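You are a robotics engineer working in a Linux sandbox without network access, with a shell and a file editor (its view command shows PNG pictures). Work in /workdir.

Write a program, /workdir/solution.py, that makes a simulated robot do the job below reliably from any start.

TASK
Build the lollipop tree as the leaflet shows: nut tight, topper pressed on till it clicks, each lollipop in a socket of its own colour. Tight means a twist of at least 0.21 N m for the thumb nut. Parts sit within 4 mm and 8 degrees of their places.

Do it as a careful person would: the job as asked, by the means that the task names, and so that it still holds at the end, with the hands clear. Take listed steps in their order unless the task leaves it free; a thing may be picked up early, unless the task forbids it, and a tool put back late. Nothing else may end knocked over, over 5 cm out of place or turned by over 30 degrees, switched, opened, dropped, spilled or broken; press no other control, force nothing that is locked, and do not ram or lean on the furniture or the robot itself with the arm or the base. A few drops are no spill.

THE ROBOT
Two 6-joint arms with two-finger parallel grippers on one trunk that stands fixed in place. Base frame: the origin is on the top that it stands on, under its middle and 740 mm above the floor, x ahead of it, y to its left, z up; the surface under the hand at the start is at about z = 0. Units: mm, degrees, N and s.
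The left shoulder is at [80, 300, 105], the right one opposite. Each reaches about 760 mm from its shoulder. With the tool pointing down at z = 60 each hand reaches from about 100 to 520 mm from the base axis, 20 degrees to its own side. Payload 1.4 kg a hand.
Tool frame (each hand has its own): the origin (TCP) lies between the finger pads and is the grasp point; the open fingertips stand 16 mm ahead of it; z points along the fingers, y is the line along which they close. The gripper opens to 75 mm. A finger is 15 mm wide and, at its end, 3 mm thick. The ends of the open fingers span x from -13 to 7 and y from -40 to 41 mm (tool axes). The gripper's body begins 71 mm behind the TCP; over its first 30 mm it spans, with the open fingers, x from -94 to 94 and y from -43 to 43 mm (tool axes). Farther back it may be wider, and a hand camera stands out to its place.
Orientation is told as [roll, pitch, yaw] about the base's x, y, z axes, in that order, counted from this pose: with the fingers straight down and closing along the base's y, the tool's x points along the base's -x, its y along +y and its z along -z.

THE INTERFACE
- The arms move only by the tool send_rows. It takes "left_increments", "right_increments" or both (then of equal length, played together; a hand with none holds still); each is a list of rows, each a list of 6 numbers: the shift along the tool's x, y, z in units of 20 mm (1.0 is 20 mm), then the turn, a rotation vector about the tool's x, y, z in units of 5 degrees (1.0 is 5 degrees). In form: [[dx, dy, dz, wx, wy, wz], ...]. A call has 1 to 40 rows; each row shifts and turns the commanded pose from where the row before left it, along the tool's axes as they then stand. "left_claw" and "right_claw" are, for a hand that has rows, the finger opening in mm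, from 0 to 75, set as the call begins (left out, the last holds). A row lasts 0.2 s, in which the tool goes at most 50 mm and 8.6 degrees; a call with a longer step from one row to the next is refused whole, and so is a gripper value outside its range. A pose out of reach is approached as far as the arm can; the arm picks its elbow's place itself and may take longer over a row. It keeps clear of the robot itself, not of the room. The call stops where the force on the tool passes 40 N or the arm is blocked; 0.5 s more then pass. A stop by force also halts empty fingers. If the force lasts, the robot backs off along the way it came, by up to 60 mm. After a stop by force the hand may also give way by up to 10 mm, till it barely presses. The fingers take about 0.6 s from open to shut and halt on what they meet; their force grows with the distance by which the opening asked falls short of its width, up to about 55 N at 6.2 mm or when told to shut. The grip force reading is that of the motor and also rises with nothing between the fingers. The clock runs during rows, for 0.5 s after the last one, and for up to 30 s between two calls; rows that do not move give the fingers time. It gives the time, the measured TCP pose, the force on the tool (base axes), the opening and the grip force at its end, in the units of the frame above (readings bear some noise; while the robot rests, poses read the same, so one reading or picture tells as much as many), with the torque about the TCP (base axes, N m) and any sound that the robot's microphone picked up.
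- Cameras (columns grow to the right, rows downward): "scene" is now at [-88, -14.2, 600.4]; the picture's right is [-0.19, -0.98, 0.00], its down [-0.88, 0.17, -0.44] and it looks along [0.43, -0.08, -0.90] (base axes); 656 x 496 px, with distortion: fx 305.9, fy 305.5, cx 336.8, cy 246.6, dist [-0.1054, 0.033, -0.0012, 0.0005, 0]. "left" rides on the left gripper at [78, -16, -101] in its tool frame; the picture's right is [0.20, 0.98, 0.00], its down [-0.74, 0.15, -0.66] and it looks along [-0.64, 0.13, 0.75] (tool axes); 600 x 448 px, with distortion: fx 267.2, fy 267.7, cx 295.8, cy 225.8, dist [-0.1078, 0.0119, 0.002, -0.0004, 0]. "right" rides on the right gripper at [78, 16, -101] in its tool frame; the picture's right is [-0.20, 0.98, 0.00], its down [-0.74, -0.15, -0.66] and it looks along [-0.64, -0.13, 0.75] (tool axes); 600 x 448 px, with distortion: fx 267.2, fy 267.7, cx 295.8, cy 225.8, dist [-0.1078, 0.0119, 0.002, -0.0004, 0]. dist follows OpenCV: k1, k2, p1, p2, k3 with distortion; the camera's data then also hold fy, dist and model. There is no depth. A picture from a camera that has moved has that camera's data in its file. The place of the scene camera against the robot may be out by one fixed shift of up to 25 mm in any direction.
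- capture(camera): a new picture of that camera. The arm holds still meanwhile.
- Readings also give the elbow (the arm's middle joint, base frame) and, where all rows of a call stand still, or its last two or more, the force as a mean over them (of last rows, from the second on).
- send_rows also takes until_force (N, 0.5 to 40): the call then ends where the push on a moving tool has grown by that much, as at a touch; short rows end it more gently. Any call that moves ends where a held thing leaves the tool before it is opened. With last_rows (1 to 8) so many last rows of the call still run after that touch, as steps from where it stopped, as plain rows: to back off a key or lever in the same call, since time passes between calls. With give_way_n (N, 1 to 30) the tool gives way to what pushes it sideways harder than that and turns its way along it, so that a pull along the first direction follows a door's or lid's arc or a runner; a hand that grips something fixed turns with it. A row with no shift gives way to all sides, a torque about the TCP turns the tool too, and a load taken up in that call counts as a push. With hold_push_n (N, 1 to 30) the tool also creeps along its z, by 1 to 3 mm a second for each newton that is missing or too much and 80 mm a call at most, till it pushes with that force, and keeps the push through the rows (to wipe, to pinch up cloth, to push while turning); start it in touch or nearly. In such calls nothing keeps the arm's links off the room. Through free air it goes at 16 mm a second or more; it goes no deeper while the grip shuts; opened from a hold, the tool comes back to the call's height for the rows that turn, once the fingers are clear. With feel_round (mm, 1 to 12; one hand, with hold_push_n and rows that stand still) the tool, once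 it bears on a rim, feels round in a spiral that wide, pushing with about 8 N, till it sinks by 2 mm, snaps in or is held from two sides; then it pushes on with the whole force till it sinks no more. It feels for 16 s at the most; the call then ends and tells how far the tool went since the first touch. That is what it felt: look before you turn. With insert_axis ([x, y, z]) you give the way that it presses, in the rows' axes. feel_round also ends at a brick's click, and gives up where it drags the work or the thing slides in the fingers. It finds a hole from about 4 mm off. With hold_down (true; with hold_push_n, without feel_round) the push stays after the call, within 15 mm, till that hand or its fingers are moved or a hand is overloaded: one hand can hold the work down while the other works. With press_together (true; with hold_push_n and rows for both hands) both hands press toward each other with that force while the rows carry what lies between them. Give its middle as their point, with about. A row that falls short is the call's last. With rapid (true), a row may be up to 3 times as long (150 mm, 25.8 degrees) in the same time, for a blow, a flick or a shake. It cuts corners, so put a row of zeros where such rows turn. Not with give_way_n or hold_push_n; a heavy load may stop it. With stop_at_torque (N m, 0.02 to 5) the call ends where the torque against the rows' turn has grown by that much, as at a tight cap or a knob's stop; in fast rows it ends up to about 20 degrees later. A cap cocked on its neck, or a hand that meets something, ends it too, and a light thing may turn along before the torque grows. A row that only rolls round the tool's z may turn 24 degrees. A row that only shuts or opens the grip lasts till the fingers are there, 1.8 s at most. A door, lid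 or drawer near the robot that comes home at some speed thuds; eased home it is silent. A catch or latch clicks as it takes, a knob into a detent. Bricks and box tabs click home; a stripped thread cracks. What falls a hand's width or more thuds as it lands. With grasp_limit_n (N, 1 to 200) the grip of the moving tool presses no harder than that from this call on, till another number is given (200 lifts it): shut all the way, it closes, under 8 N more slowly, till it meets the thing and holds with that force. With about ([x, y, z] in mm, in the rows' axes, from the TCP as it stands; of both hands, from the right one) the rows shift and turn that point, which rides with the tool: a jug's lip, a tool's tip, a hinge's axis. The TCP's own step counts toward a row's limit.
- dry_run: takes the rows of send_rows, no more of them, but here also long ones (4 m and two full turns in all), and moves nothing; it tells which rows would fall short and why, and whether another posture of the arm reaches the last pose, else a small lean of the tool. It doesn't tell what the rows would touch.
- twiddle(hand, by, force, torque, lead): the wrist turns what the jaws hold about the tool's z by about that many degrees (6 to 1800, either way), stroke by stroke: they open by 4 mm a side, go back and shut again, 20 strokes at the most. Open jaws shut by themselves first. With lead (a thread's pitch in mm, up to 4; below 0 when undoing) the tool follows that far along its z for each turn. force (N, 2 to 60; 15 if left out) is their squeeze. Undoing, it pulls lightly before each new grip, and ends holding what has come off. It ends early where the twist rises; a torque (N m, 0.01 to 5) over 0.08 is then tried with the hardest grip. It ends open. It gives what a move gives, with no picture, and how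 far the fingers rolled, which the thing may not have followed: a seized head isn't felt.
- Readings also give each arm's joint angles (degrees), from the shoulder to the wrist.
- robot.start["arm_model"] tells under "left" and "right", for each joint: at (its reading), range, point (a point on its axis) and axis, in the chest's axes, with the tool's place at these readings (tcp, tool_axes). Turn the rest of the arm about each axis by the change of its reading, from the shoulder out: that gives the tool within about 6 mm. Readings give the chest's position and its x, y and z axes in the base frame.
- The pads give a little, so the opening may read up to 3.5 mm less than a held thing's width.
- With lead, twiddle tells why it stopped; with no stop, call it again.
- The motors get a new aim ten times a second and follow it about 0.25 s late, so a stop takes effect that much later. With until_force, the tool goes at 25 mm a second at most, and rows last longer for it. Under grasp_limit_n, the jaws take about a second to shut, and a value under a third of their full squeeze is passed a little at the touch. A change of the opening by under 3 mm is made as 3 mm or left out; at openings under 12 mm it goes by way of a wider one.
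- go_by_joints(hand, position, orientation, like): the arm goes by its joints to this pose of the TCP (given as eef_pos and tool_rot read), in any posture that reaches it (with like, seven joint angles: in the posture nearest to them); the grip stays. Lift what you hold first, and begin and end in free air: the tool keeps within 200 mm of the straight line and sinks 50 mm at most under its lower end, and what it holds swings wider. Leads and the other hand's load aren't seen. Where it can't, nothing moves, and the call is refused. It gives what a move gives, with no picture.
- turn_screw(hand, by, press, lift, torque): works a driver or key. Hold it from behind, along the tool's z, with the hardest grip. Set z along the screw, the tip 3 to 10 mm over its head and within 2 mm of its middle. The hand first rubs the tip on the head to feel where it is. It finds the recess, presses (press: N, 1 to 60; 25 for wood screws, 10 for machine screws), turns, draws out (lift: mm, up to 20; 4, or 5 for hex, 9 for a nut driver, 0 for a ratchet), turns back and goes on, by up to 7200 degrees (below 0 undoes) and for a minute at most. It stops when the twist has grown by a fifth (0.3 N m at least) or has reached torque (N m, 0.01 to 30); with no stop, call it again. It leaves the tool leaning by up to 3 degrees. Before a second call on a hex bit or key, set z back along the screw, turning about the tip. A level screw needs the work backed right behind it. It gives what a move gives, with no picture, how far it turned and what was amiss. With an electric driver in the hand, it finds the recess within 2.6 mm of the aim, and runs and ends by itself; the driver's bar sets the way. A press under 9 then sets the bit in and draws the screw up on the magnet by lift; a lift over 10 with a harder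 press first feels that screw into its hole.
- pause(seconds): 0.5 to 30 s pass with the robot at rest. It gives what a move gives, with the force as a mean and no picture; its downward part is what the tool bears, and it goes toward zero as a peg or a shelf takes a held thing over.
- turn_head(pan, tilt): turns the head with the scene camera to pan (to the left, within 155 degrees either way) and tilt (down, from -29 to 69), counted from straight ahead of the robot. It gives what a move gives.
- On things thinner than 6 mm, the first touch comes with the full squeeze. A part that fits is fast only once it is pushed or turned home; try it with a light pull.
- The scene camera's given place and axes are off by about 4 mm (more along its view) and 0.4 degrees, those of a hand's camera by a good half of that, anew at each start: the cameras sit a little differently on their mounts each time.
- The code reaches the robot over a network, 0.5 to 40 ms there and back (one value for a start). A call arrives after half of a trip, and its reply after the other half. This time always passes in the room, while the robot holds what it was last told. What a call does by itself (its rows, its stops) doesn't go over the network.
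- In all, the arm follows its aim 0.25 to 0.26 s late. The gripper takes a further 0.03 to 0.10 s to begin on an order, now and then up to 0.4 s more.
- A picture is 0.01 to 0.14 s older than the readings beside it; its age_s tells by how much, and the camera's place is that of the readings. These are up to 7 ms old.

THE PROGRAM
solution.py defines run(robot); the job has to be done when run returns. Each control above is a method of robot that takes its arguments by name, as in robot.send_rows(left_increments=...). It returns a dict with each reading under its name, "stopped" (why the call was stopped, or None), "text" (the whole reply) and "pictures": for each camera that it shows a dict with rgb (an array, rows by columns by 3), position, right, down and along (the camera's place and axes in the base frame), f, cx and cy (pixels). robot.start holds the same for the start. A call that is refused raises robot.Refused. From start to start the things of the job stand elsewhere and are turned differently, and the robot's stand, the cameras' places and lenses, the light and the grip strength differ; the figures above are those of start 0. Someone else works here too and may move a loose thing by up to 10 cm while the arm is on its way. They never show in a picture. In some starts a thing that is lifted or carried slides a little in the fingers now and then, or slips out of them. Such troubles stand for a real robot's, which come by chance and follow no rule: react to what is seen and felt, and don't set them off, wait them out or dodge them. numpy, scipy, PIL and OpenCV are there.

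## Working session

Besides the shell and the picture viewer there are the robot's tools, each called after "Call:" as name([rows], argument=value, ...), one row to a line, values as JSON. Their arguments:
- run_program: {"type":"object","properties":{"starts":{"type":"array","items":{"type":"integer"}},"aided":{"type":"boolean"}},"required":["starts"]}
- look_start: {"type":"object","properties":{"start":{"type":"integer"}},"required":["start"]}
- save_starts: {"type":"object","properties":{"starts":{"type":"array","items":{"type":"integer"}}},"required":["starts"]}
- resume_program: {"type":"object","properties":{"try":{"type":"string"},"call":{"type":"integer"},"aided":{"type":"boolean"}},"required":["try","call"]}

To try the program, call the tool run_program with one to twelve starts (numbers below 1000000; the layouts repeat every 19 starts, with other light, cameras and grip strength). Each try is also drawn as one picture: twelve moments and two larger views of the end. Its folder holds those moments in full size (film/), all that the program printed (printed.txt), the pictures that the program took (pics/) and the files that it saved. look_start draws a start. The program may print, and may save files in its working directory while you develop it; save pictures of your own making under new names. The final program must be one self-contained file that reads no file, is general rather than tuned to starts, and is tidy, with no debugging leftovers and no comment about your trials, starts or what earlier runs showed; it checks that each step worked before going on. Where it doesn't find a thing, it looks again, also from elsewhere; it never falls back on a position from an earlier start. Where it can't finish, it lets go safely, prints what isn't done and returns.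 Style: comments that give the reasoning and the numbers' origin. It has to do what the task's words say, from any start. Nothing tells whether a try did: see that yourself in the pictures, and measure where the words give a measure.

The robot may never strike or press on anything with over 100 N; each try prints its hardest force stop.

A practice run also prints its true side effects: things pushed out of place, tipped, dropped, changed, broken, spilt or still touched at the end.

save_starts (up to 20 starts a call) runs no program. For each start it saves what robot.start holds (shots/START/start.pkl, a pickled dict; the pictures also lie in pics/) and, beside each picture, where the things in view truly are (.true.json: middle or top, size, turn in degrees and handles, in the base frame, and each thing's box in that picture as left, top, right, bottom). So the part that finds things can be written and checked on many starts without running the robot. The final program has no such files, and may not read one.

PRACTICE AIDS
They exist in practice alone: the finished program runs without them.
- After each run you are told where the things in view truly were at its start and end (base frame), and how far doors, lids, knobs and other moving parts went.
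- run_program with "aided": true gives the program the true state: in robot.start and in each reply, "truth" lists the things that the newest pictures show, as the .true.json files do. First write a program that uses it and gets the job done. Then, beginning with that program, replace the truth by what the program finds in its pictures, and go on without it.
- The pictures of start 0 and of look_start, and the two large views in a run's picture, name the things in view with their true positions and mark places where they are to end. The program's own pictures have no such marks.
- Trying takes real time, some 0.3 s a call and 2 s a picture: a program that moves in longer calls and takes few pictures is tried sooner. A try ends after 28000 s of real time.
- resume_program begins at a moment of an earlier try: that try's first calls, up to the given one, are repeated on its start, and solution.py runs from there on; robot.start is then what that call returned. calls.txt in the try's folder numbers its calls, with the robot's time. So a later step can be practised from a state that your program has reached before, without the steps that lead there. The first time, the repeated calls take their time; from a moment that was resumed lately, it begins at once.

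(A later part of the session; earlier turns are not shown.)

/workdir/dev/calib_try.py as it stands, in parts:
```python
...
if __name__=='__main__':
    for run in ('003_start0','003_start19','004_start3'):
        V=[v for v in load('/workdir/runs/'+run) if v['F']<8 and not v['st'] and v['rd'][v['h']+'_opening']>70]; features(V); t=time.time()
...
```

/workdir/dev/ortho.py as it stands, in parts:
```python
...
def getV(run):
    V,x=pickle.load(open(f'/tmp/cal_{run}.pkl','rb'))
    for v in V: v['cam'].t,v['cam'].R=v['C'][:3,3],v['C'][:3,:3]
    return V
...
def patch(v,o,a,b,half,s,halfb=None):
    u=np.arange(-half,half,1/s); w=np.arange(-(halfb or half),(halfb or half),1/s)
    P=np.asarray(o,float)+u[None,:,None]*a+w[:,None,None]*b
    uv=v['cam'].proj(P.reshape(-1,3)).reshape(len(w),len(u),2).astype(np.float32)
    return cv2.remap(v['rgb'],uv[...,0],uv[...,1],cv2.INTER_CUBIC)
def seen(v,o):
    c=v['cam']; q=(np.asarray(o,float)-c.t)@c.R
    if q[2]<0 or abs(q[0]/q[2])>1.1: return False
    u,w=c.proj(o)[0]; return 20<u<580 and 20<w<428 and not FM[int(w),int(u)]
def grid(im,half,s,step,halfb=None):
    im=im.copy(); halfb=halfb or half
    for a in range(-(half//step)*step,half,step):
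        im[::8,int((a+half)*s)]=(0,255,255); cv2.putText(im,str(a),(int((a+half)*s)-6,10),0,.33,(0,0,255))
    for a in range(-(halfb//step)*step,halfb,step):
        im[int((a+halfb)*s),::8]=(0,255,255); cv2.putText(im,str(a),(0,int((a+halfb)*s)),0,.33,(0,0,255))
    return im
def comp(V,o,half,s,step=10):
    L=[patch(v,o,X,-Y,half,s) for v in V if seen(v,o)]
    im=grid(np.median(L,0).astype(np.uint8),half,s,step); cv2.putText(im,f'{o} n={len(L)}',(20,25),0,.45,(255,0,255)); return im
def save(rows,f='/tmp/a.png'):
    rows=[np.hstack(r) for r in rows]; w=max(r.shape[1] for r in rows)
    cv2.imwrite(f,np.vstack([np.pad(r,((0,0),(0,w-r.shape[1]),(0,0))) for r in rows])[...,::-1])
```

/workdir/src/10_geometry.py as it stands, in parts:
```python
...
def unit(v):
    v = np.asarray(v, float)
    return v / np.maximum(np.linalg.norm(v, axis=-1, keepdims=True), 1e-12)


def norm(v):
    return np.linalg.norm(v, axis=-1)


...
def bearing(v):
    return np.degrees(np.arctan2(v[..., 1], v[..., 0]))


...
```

View /tmp/a.png

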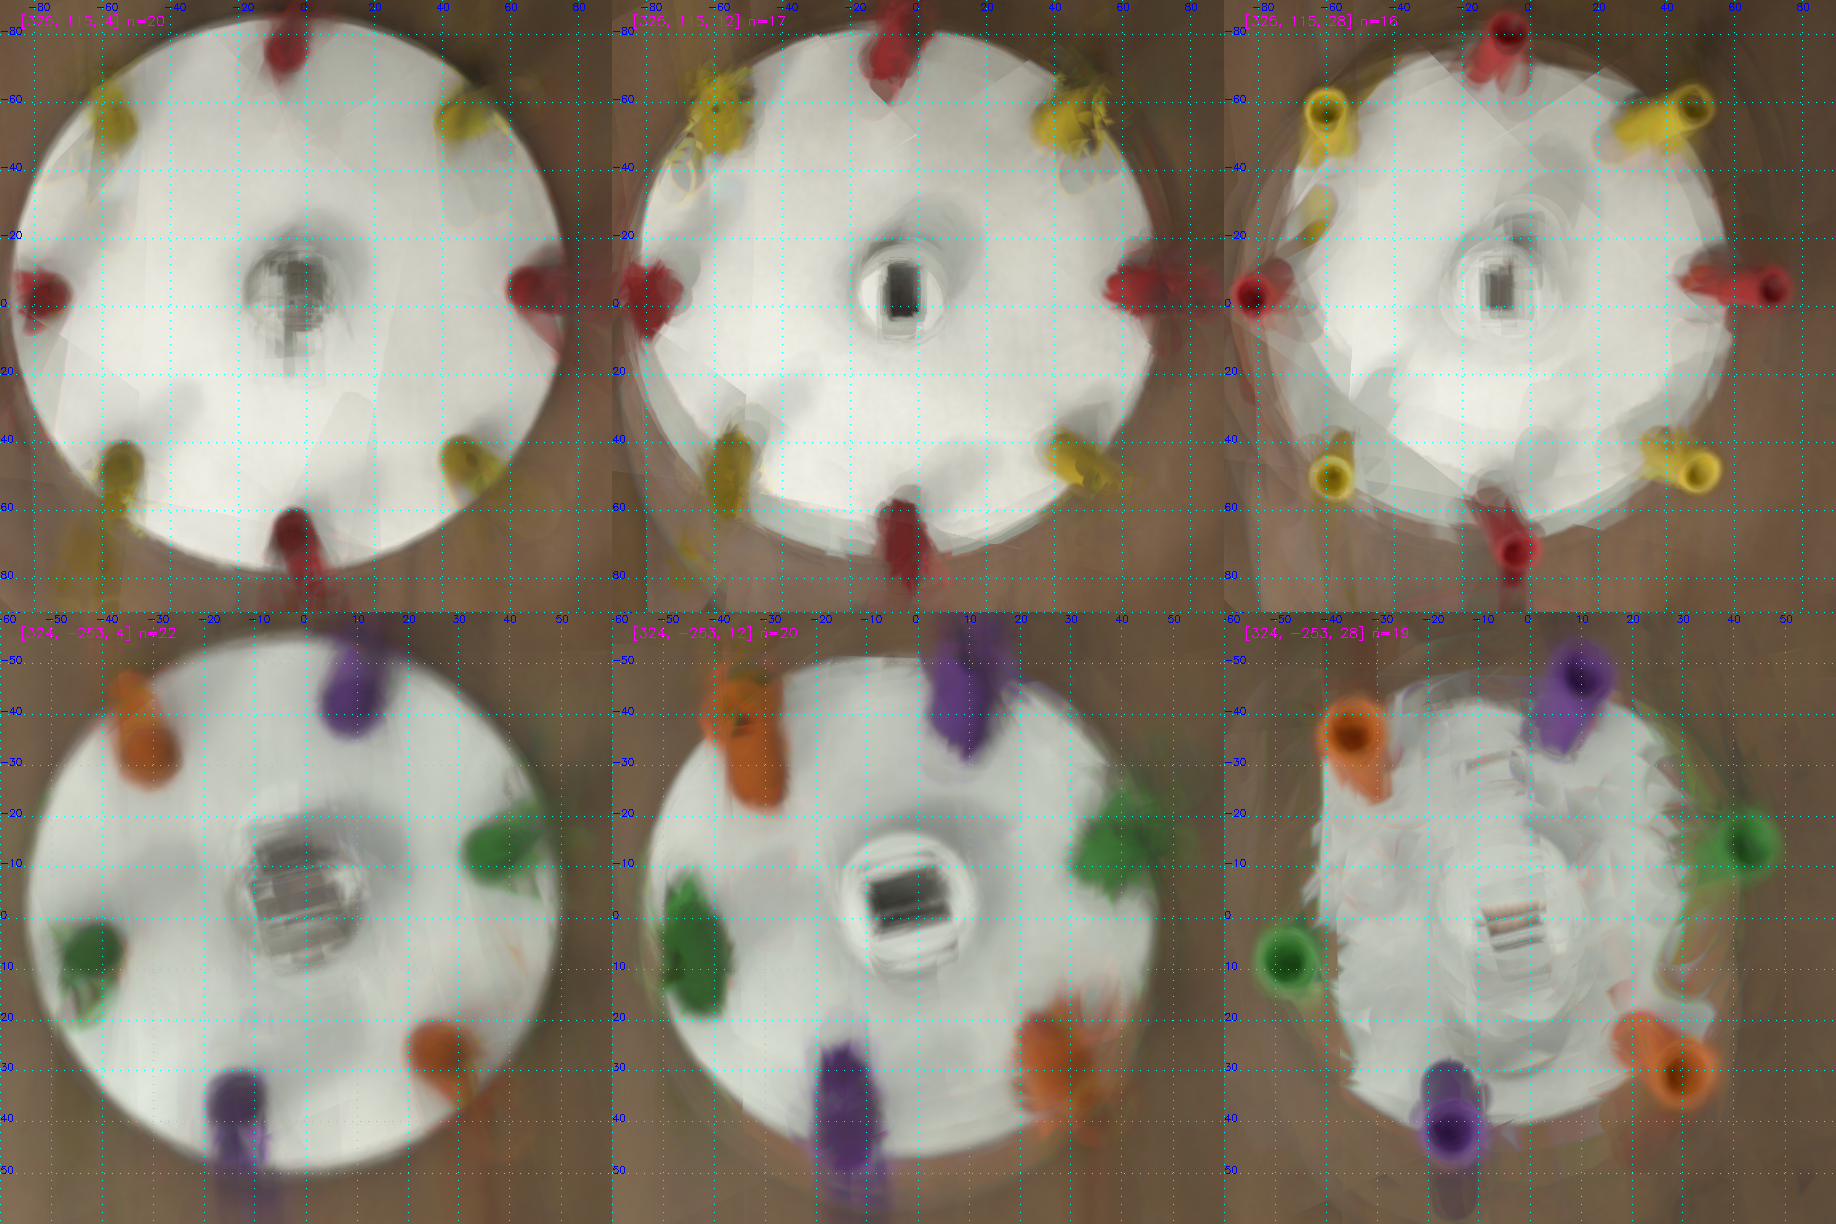

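```bash
cd /workdir; cat > /tmp/k.py <<'EOF'
import sys; sys.path.insert(0,'dev')
from ortho import *
V=getV('003_start0')
save([[comp(V,[314,-78,z],80,2.8,20) for z in (8,14)]+[comp(V,[314,-78,z],20,11.2,5) for z in (100,130)],
 [comp(V,[464,-231,z],25,9,5) for z in (0,12)]+[comp(V,[562,-384,18],56,4,10),comp(V,[450,-29,11],56,4,10)]])
L=[]
for v in sorted(V,key=lambda v:norm(v['cam'].t-[314,-78,80])):
    if seen(v,[314,-78,20]) and seen(v,[314,-78,130]):
        d=unit(v['cam'].t-[314,-78,100])
        if d[2]<.9:
            im=grid(patch(v,[314,-78,70],unit(np.cross(Z,d)),-Z,25,6,75),25,6,10,75); cv2.putText(im,f'az {bearing(d):.0f} el {np.degrees(np.arcsin(d[2])):.0f}',(30,30),0,.5,(255,255,0)); L.append(im)
print(len(L)); save([L[:6]],'/tmp/b.png')
EOF
python3 /tmp/k.py
```

```text
Traceback (most recent call last):
  File "/tmp/k.py", line 4, in <module>
    save([[comp(V,[314,-78,z],80,2.8,20) for z in (8,14)]+[comp(V,[314,-78,z],20,11.2,5) for z in (100,130)],
    ~~~~^^^^^^^^^^^^^^^^^^^^^^^^^^^^^^^^^^^^^^^^^^^^^^^^^^^^^^^^^^^^^^^^^^^^^^^^^^^^^^^^^^^^^^^^^^^^^^^^^^^^^
  File "/workdir/dev/ortho.py", line 28, in save
    rows=[np.hstack(r) for r in rows]; w=max(r.shape[1] for r in rows)
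          ~~~~~~~~~^^^
ValueError: all the input array dimensions except for the concatenation axis must match exactly, but along dimension 0, the array at index 0 has size 450 and the array at index 2 has size 448
```

View /tmp/a.png

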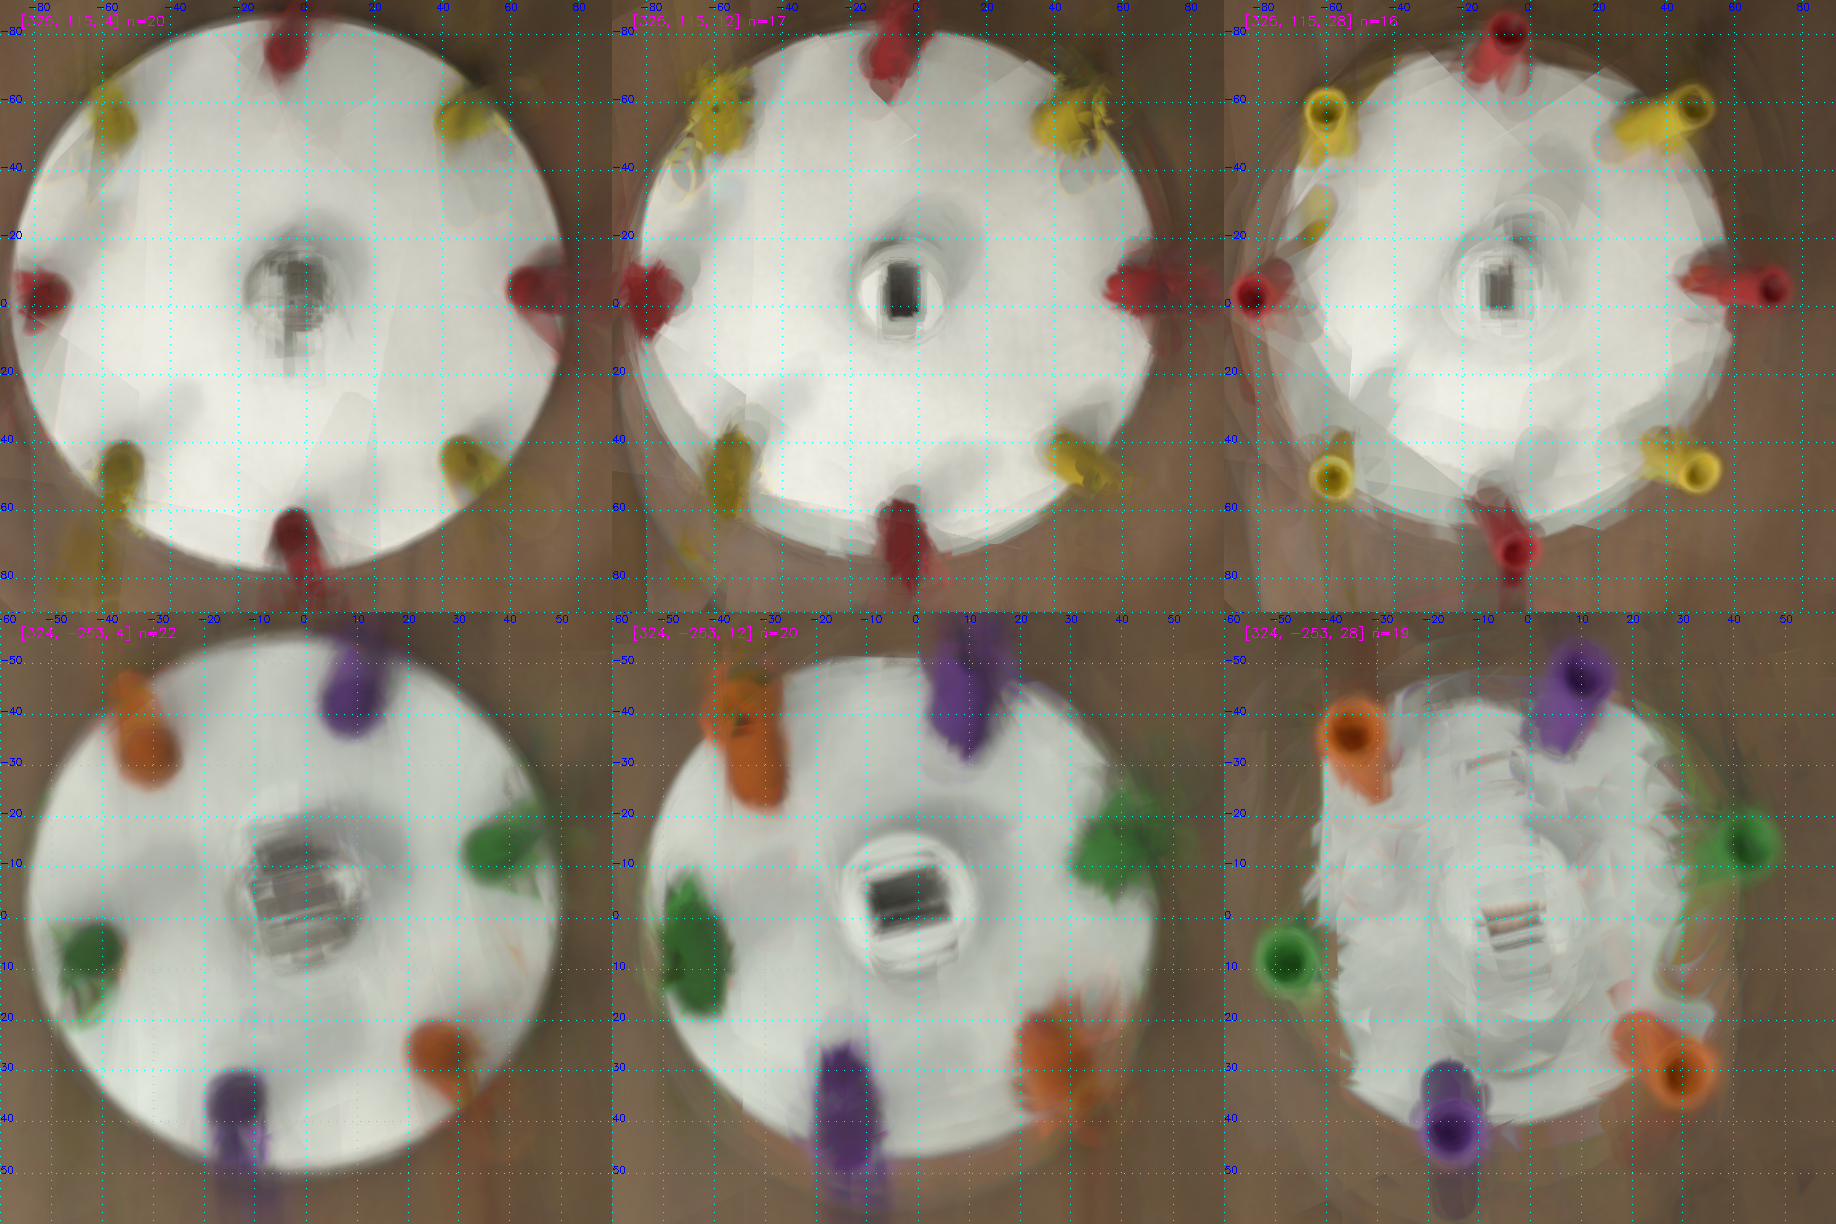

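View /tmp/b.png

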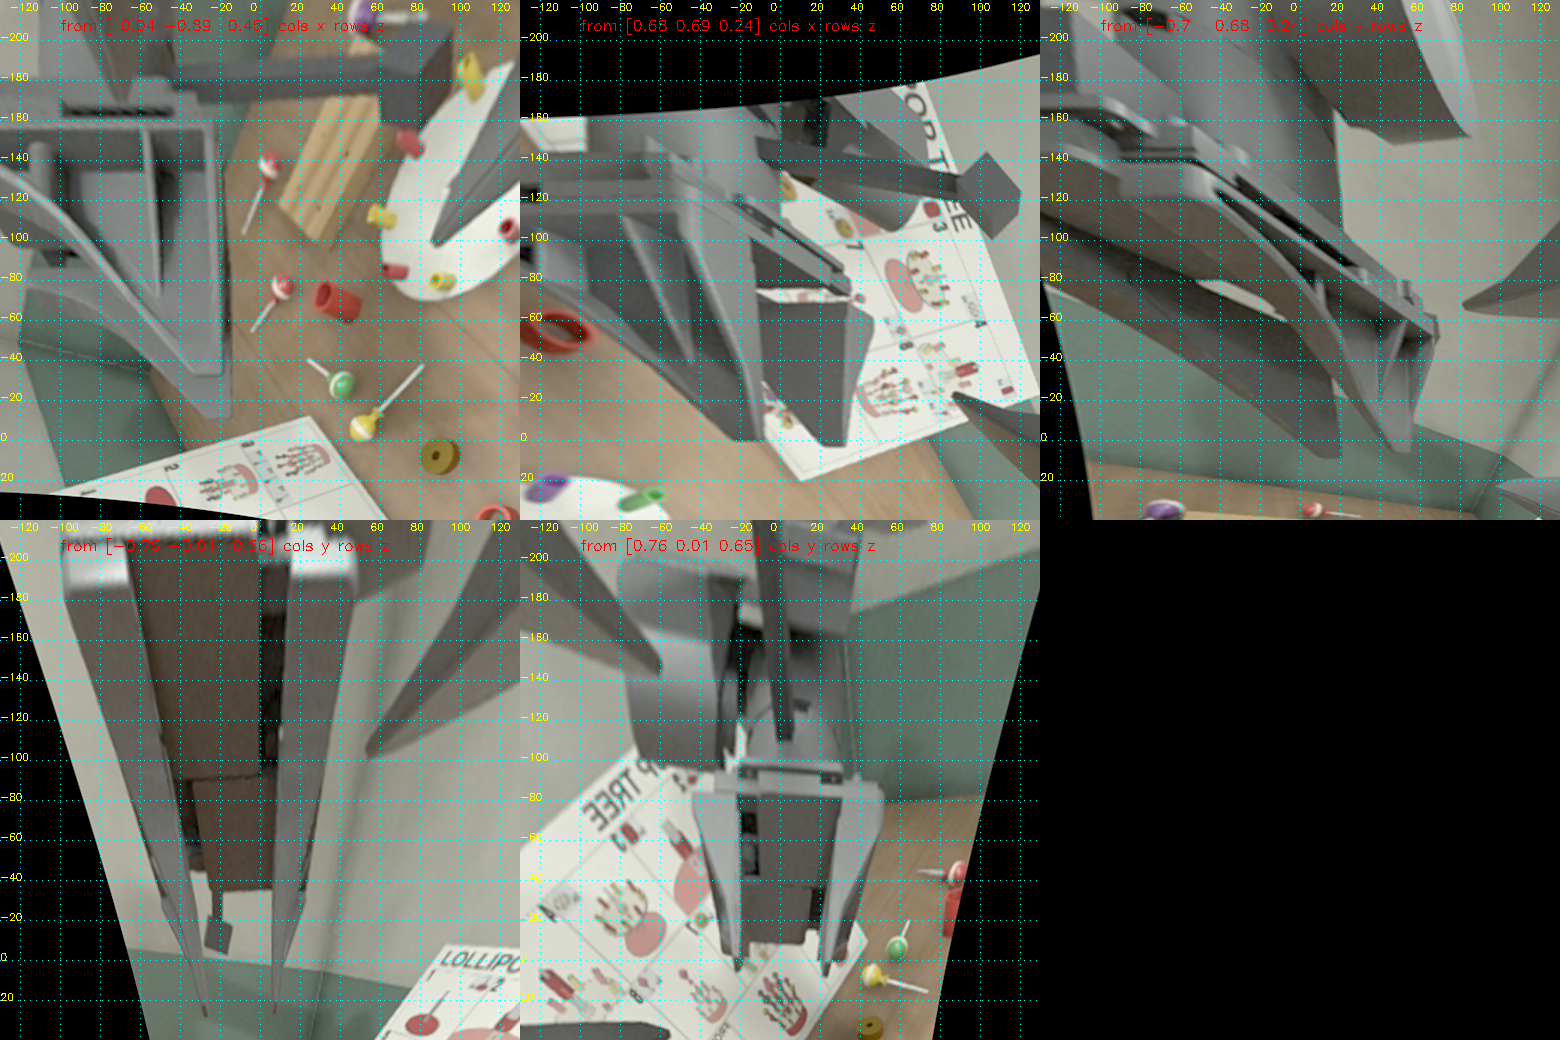

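```bash
cd /workdir; ls -la . dev src runs; cat src/00_head.py; cat src/10_geometry.py
```

```text
.:
total 44
drwxr-xr-x  8 agent agent 4096 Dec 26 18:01 .
drwxr-xr-x 22 root  root  4096 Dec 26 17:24 ..
drwxr-xr-x  2 agent agent 4096 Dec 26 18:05 dev
drwxr-xr-x  2 agent agent 4096 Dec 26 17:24 pics
drwxr-xr-x  7 agent agent 4096 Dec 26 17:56 runs
drwxr-xr-x 21 agent agent 4096 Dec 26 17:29 shots
-rw-r--r--  1 agent agent 8566 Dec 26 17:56 solution.py
drwxr-xr-x  2 agent agent 4096 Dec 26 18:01 src
drwxr-xr-x  3 agent agent 4096 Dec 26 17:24 start0

dev:
total 52
drwxr-xr-x 2 agent agent 4096 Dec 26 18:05 .
drwxr-xr-x 8 agent agent 4096 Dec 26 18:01 ..
-rw-r--r-- 1 agent agent 2015 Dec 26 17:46 ba2.py
-rw-r--r-- 1 agent agent 3110 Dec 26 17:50 ba3.py
-rw-r--r-- 1 agent agent 2517 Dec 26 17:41 ba_sift.py
-rw-r--r-- 1 agent agent 1597 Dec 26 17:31 base0.py
-rw-r--r-- 1 agent agent 4262 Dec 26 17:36 base1.py
-rw-r--r-- 1 agent agent 3258 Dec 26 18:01 calib_try.py
-rw-r--r-- 1 agent agent 1035 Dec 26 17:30 geo.py
-rw-r--r-- 1 agent agent 1743 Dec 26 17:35 kin.py
-rw-r--r-- 1 agent agent  688 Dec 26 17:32 mont.py
-rw-r--r-- 1 agent agent 1678 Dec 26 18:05 ortho.py

runs:
total 28
drwxr-xr-x 7 agent agent 4096 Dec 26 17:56 .
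drwxr-xr-x 8 agent agent 4096 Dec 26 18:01 ..
drwxr-xr-x 4 agent agent 4096 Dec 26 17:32 002_start0
drwxr-xr-x 4 agent agent 4096 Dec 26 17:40 003_start0
drwxr-xr-x 4 agent agent 4096 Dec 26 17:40 003_start19
drwxr-xr-x 4 agent agent 4096 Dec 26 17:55 004_start3
drwxr-xr-x 4 agent agent 4096 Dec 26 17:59 005_start3

src:
total 20
drwxr-xr-x 2 agent agent 4096 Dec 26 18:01 .
drwxr-xr-x 8 agent agent 4096 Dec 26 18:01 ..
-rw-r--r-- 1 agent agent  134 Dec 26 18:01 00_head.py
-rw-r--r-- 1 agent agent 6797 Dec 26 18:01 10_geometry.py
"""Builds the lollipop tree."""

import cv2
import numpy as np
from scipy import ndimage
from scipy.spatial.transform import Rotation


# ----------------------------------------------------------------------------------------------
# Geometry
# ----------------------------------------------------------------------------------------------

X, Y, Z = np.eye(3)


def unit(v):
    v = np.asarray(v, float)
    return v / np.maximum(np.linalg.norm(v, axis=-1, keepdims=True), 1e-12)


def norm(v):
    return np.linalg.norm(v, axis=-1)


def angle(a, b):
    return np.degrees(np.arccos(np.clip(np.sum(unit(a) * unit(b), -1), -1, 1)))


def heading(degrees):
    """Level unit vectors at these angles from the base's x."""
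    a = np.radians(degrees)
    return np.stack([np.cos(a), np.sin(a), np.zeros_like(a)], -1)


def bearing(v):
    return np.degrees(np.arctan2(v[..., 1], v[..., 0]))


def square_to(axis):
    """Two unit vectors that make a right-handed frame with this axis."""
    u = unit(np.cross(Y if abs(axis[1]) < 0.9 else Z, axis))
    return u, np.cross(axis, u)


def turn(axis, degrees):
    """Poses (4 x 4) that turn about axis 0, 1 or 2; an array of angles gives an array of poses."""
    a = np.radians(np.asarray(degrees, float))
    i, j = (axis + 1) % 3, (axis + 2) % 3
    T = np.zeros(a.shape + (4, 4))
    T[..., axis, axis] = T[..., 3, 3] = 1
    T[..., i, i] = T[..., j, j] = np.cos(a)
    T[..., j, i] = np.sin(a)
    T[..., i, j] = -T[..., j, i]
    return T


def shift(p):
    p = np.asarray(p, float)
    T = np.broadcast_to(np.eye(4), p.shape[:-1] + (4, 4)).copy()
    T[..., :3, 3] = p
    return T


def frame(origin, z, x_like):
    """Poses with this origin and z, whose x lies as near to x_like as it can."""
    z = unit(z)
    y = unit(np.cross(z, x_like))
    origin, y, z = np.broadcast_arrays(np.asarray(origin, float), y, z)
    T = shift(origin)
    T[..., :3, :3] = np.stack([np.cross(y, z), y, z], -1)
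    return T


def inverse(T):
    out = T.copy()
    out[..., :3, :3] = np.swapaxes(T[..., :3, :3], -1, -2)
    out[..., :3, 3] = -np.einsum("...ji,...j->...i", T[..., :3, :3], T[..., :3, 3])
    return out


def carry(T, points):
    """Points (n x 3) given in the frames T, in the frame that T is given in."""
    return np.asarray(points, float) @ np.swapaxes(T[..., :3, :3], -1, -2) + T[..., None, :3, 3]


def pose_of(step):
    """A shift (mm) and a rotation vector (degrees) as a pose."""
    T = shift(step[:3])
    T[:3, :3] = Rotation.from_rotvec(step[3:], degrees=True).as_matrix()
    return T


def step_of(T):
    return np.r_[T[:3, 3], Rotation.from_matrix(T[:3, :3]).as_rotvec(degrees=True)]


def between(A, B, mm=10.0, degrees=4.0):
    """Poses on the straight way from A (left out) to B, no farther apart than told."""
    step = step_of(inverse(A) @ B)
    n = max(1, int(np.ceil(max(norm(step[:3]) / mm, norm(step[3:]) / degrees))))
    return np.array([A @ pose_of(step * (i + 1) / n) for i in range(n)])


def least_squares(residuals, x, steps=8):
    """Gauss-Newton with numerical slopes; gives the solution and its covariance."""
    x = np.array(x, float)
    for _ in range(steps):
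        r = residuals(x)
        J = np.stack([(residuals(x + d) - r) / 1e-3 for d in np.eye(len(x)) * 1e-3], 1)
        covariance = np.linalg.inv(J.T @ J + 1e-9 * np.eye(len(x)))
        change = covariance @ (J.T @ r)
        x -= change
        if np.abs(change).max() < 3e-3:
            break
    return x, covariance


# ----------------------------------------------------------------------------------------------
# Kinematics
# ----------------------------------------------------------------------------------------------

# The six joints in right-handed angles: base yaw, shoulder, elbow, wrist pitch, wrist swing, roll.
# Axes, offsets and ranges are those of robot.start["arm_model"]; side is +1 left, -1 right.
JOINT_AXES = (2, 1, 1, 1, 0, 2)
LINKS = ((20, 0, 105), (0, 0, 264), (-60, 0, 245), (0, 0, 74.1), (0, 0, 0), (44, 0, 166.3))
JOINT_LOW = np.array([-148.0, -88, 2, -88, -88, -118])
JOINT_HIGH = np.array([148.0, 118, 175, 88, 88, 118])
TOOL_DOWN = np.diag([-1.0, 1, -1, 1])

# Weight (N) at the middle of each link from the upper arm on, as usual for an arm of this size.
# Under it the gears bend (degrees per N m) and take up their play (degrees) unseen by the motors;
# both were fitted to hand camera pictures over the whole workspace.
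LINK_WEIGHTS = (0, 14, 10, 4.4, 3.9, 6.9)
GEAR_BEND = np.array([0, 0.04, 0.08, 0.18, 0.2, 0])
GEAR_PLAY = np.array([0, 0, 0, 0.13, 0.13, 0.08])
YAW_PLAY = 0.1


def arm_foot(side):
    return np.array([60.0, 300 * side, 0])


def chain(q, side):
    """The frames of the six joints and of the tool, for any array of joint angles."""
    q = np.asarray(q, float)
    T, frames = shift(arm_foot(side)), []
    for k, (axis, link) in enumerate(zip(JOINT_AXES, LINKS)):
        T = T @ turn(axis, q[..., k])
        frames.append(T)
        T = T @ shift(link)
    return frames + [T]


def forward(q, side):
    return chain(q, side)[-1]


def backward(T, side):
    """Joint angles (elbow up) for any array of tool poses; NaN where the arm is too short."""
    wrist = (T @ shift(-np.array(LINKS[5])))[..., :3, 3] - arm_foot(side)
    yaw = bearing(wrist)
    M = turn(2, -yaw) @ T
    lean = np.degrees(np.arctan2(M[..., 0, 2], M[..., 2, 2])) % 360
    swing = -np.degrees(np.arcsin(np.clip(M[..., 1, 2], -1, 1)))
    roll = bearing((turn(0, -swing) @ turn(1, -lean) @ M)[..., :3, 0])
    out = norm(wrist[..., :2]) - LINKS[0][0] - LINKS[3][2] * np.sin(np.radians(lean))
    up = wrist[..., 2] - LINKS[0][2] - LINKS[3][2] * np.cos(np.radians(lean))
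    upper, fore = LINKS[1][2], norm(LINKS[2])
    with np.errstate(invalid="ignore"):
        bend = np.arccos((out**2 + up**2 - upper**2 - fore**2) / (2 * upper * fore))
    shoulder = np.degrees(np.arctan2(out, up) - np.arctan2(fore * np.sin(bend), upper + fore * np.cos(bend)))
    elbow = np.degrees(bend + np.arctan2(-LINKS[2][0], LINKS[2][2]))
    return np.stack([yaw, shoulder, elbow, lean - shoulder - elbow, swing, roll], -1)


def sag(q, side):
    """How far the links hang off the motors' angles under their own weight."""
    frames = chain(q, side)
    places = [F[..., :3, 3] for F in frames]
    middles = [(a + b) / 2 for a, b in zip(places[:5], places[1:6])]
    middles.append((frames[5] @ shift([5, 0, 80]))[..., :3, 3])
    torque = np.stack([
        sum(np.sum(np.cross(middles[k] - places[j], -Z) * frames[j][..., :3, axis], -1) * LINK_WEIGHTS[k]
            for k in range(j, 6)) for j, axis in enumerate(JOINT_AXES)], -1) / 1000
    return GEAR_BEND * torque + GEAR_PLAY * np.tanh(torque / 0.03)


def read_pose(reply, name):
    """The tool's pose as the motors tell it."""
    roll, pitch, yaw = reply[name + "_tool_rot"]
    return shift(reply[name + "_eef_pos"]) @ turn(2, yaw) @ turn(1, pitch) @ turn(0, roll) @ TOOL_DOWN
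```

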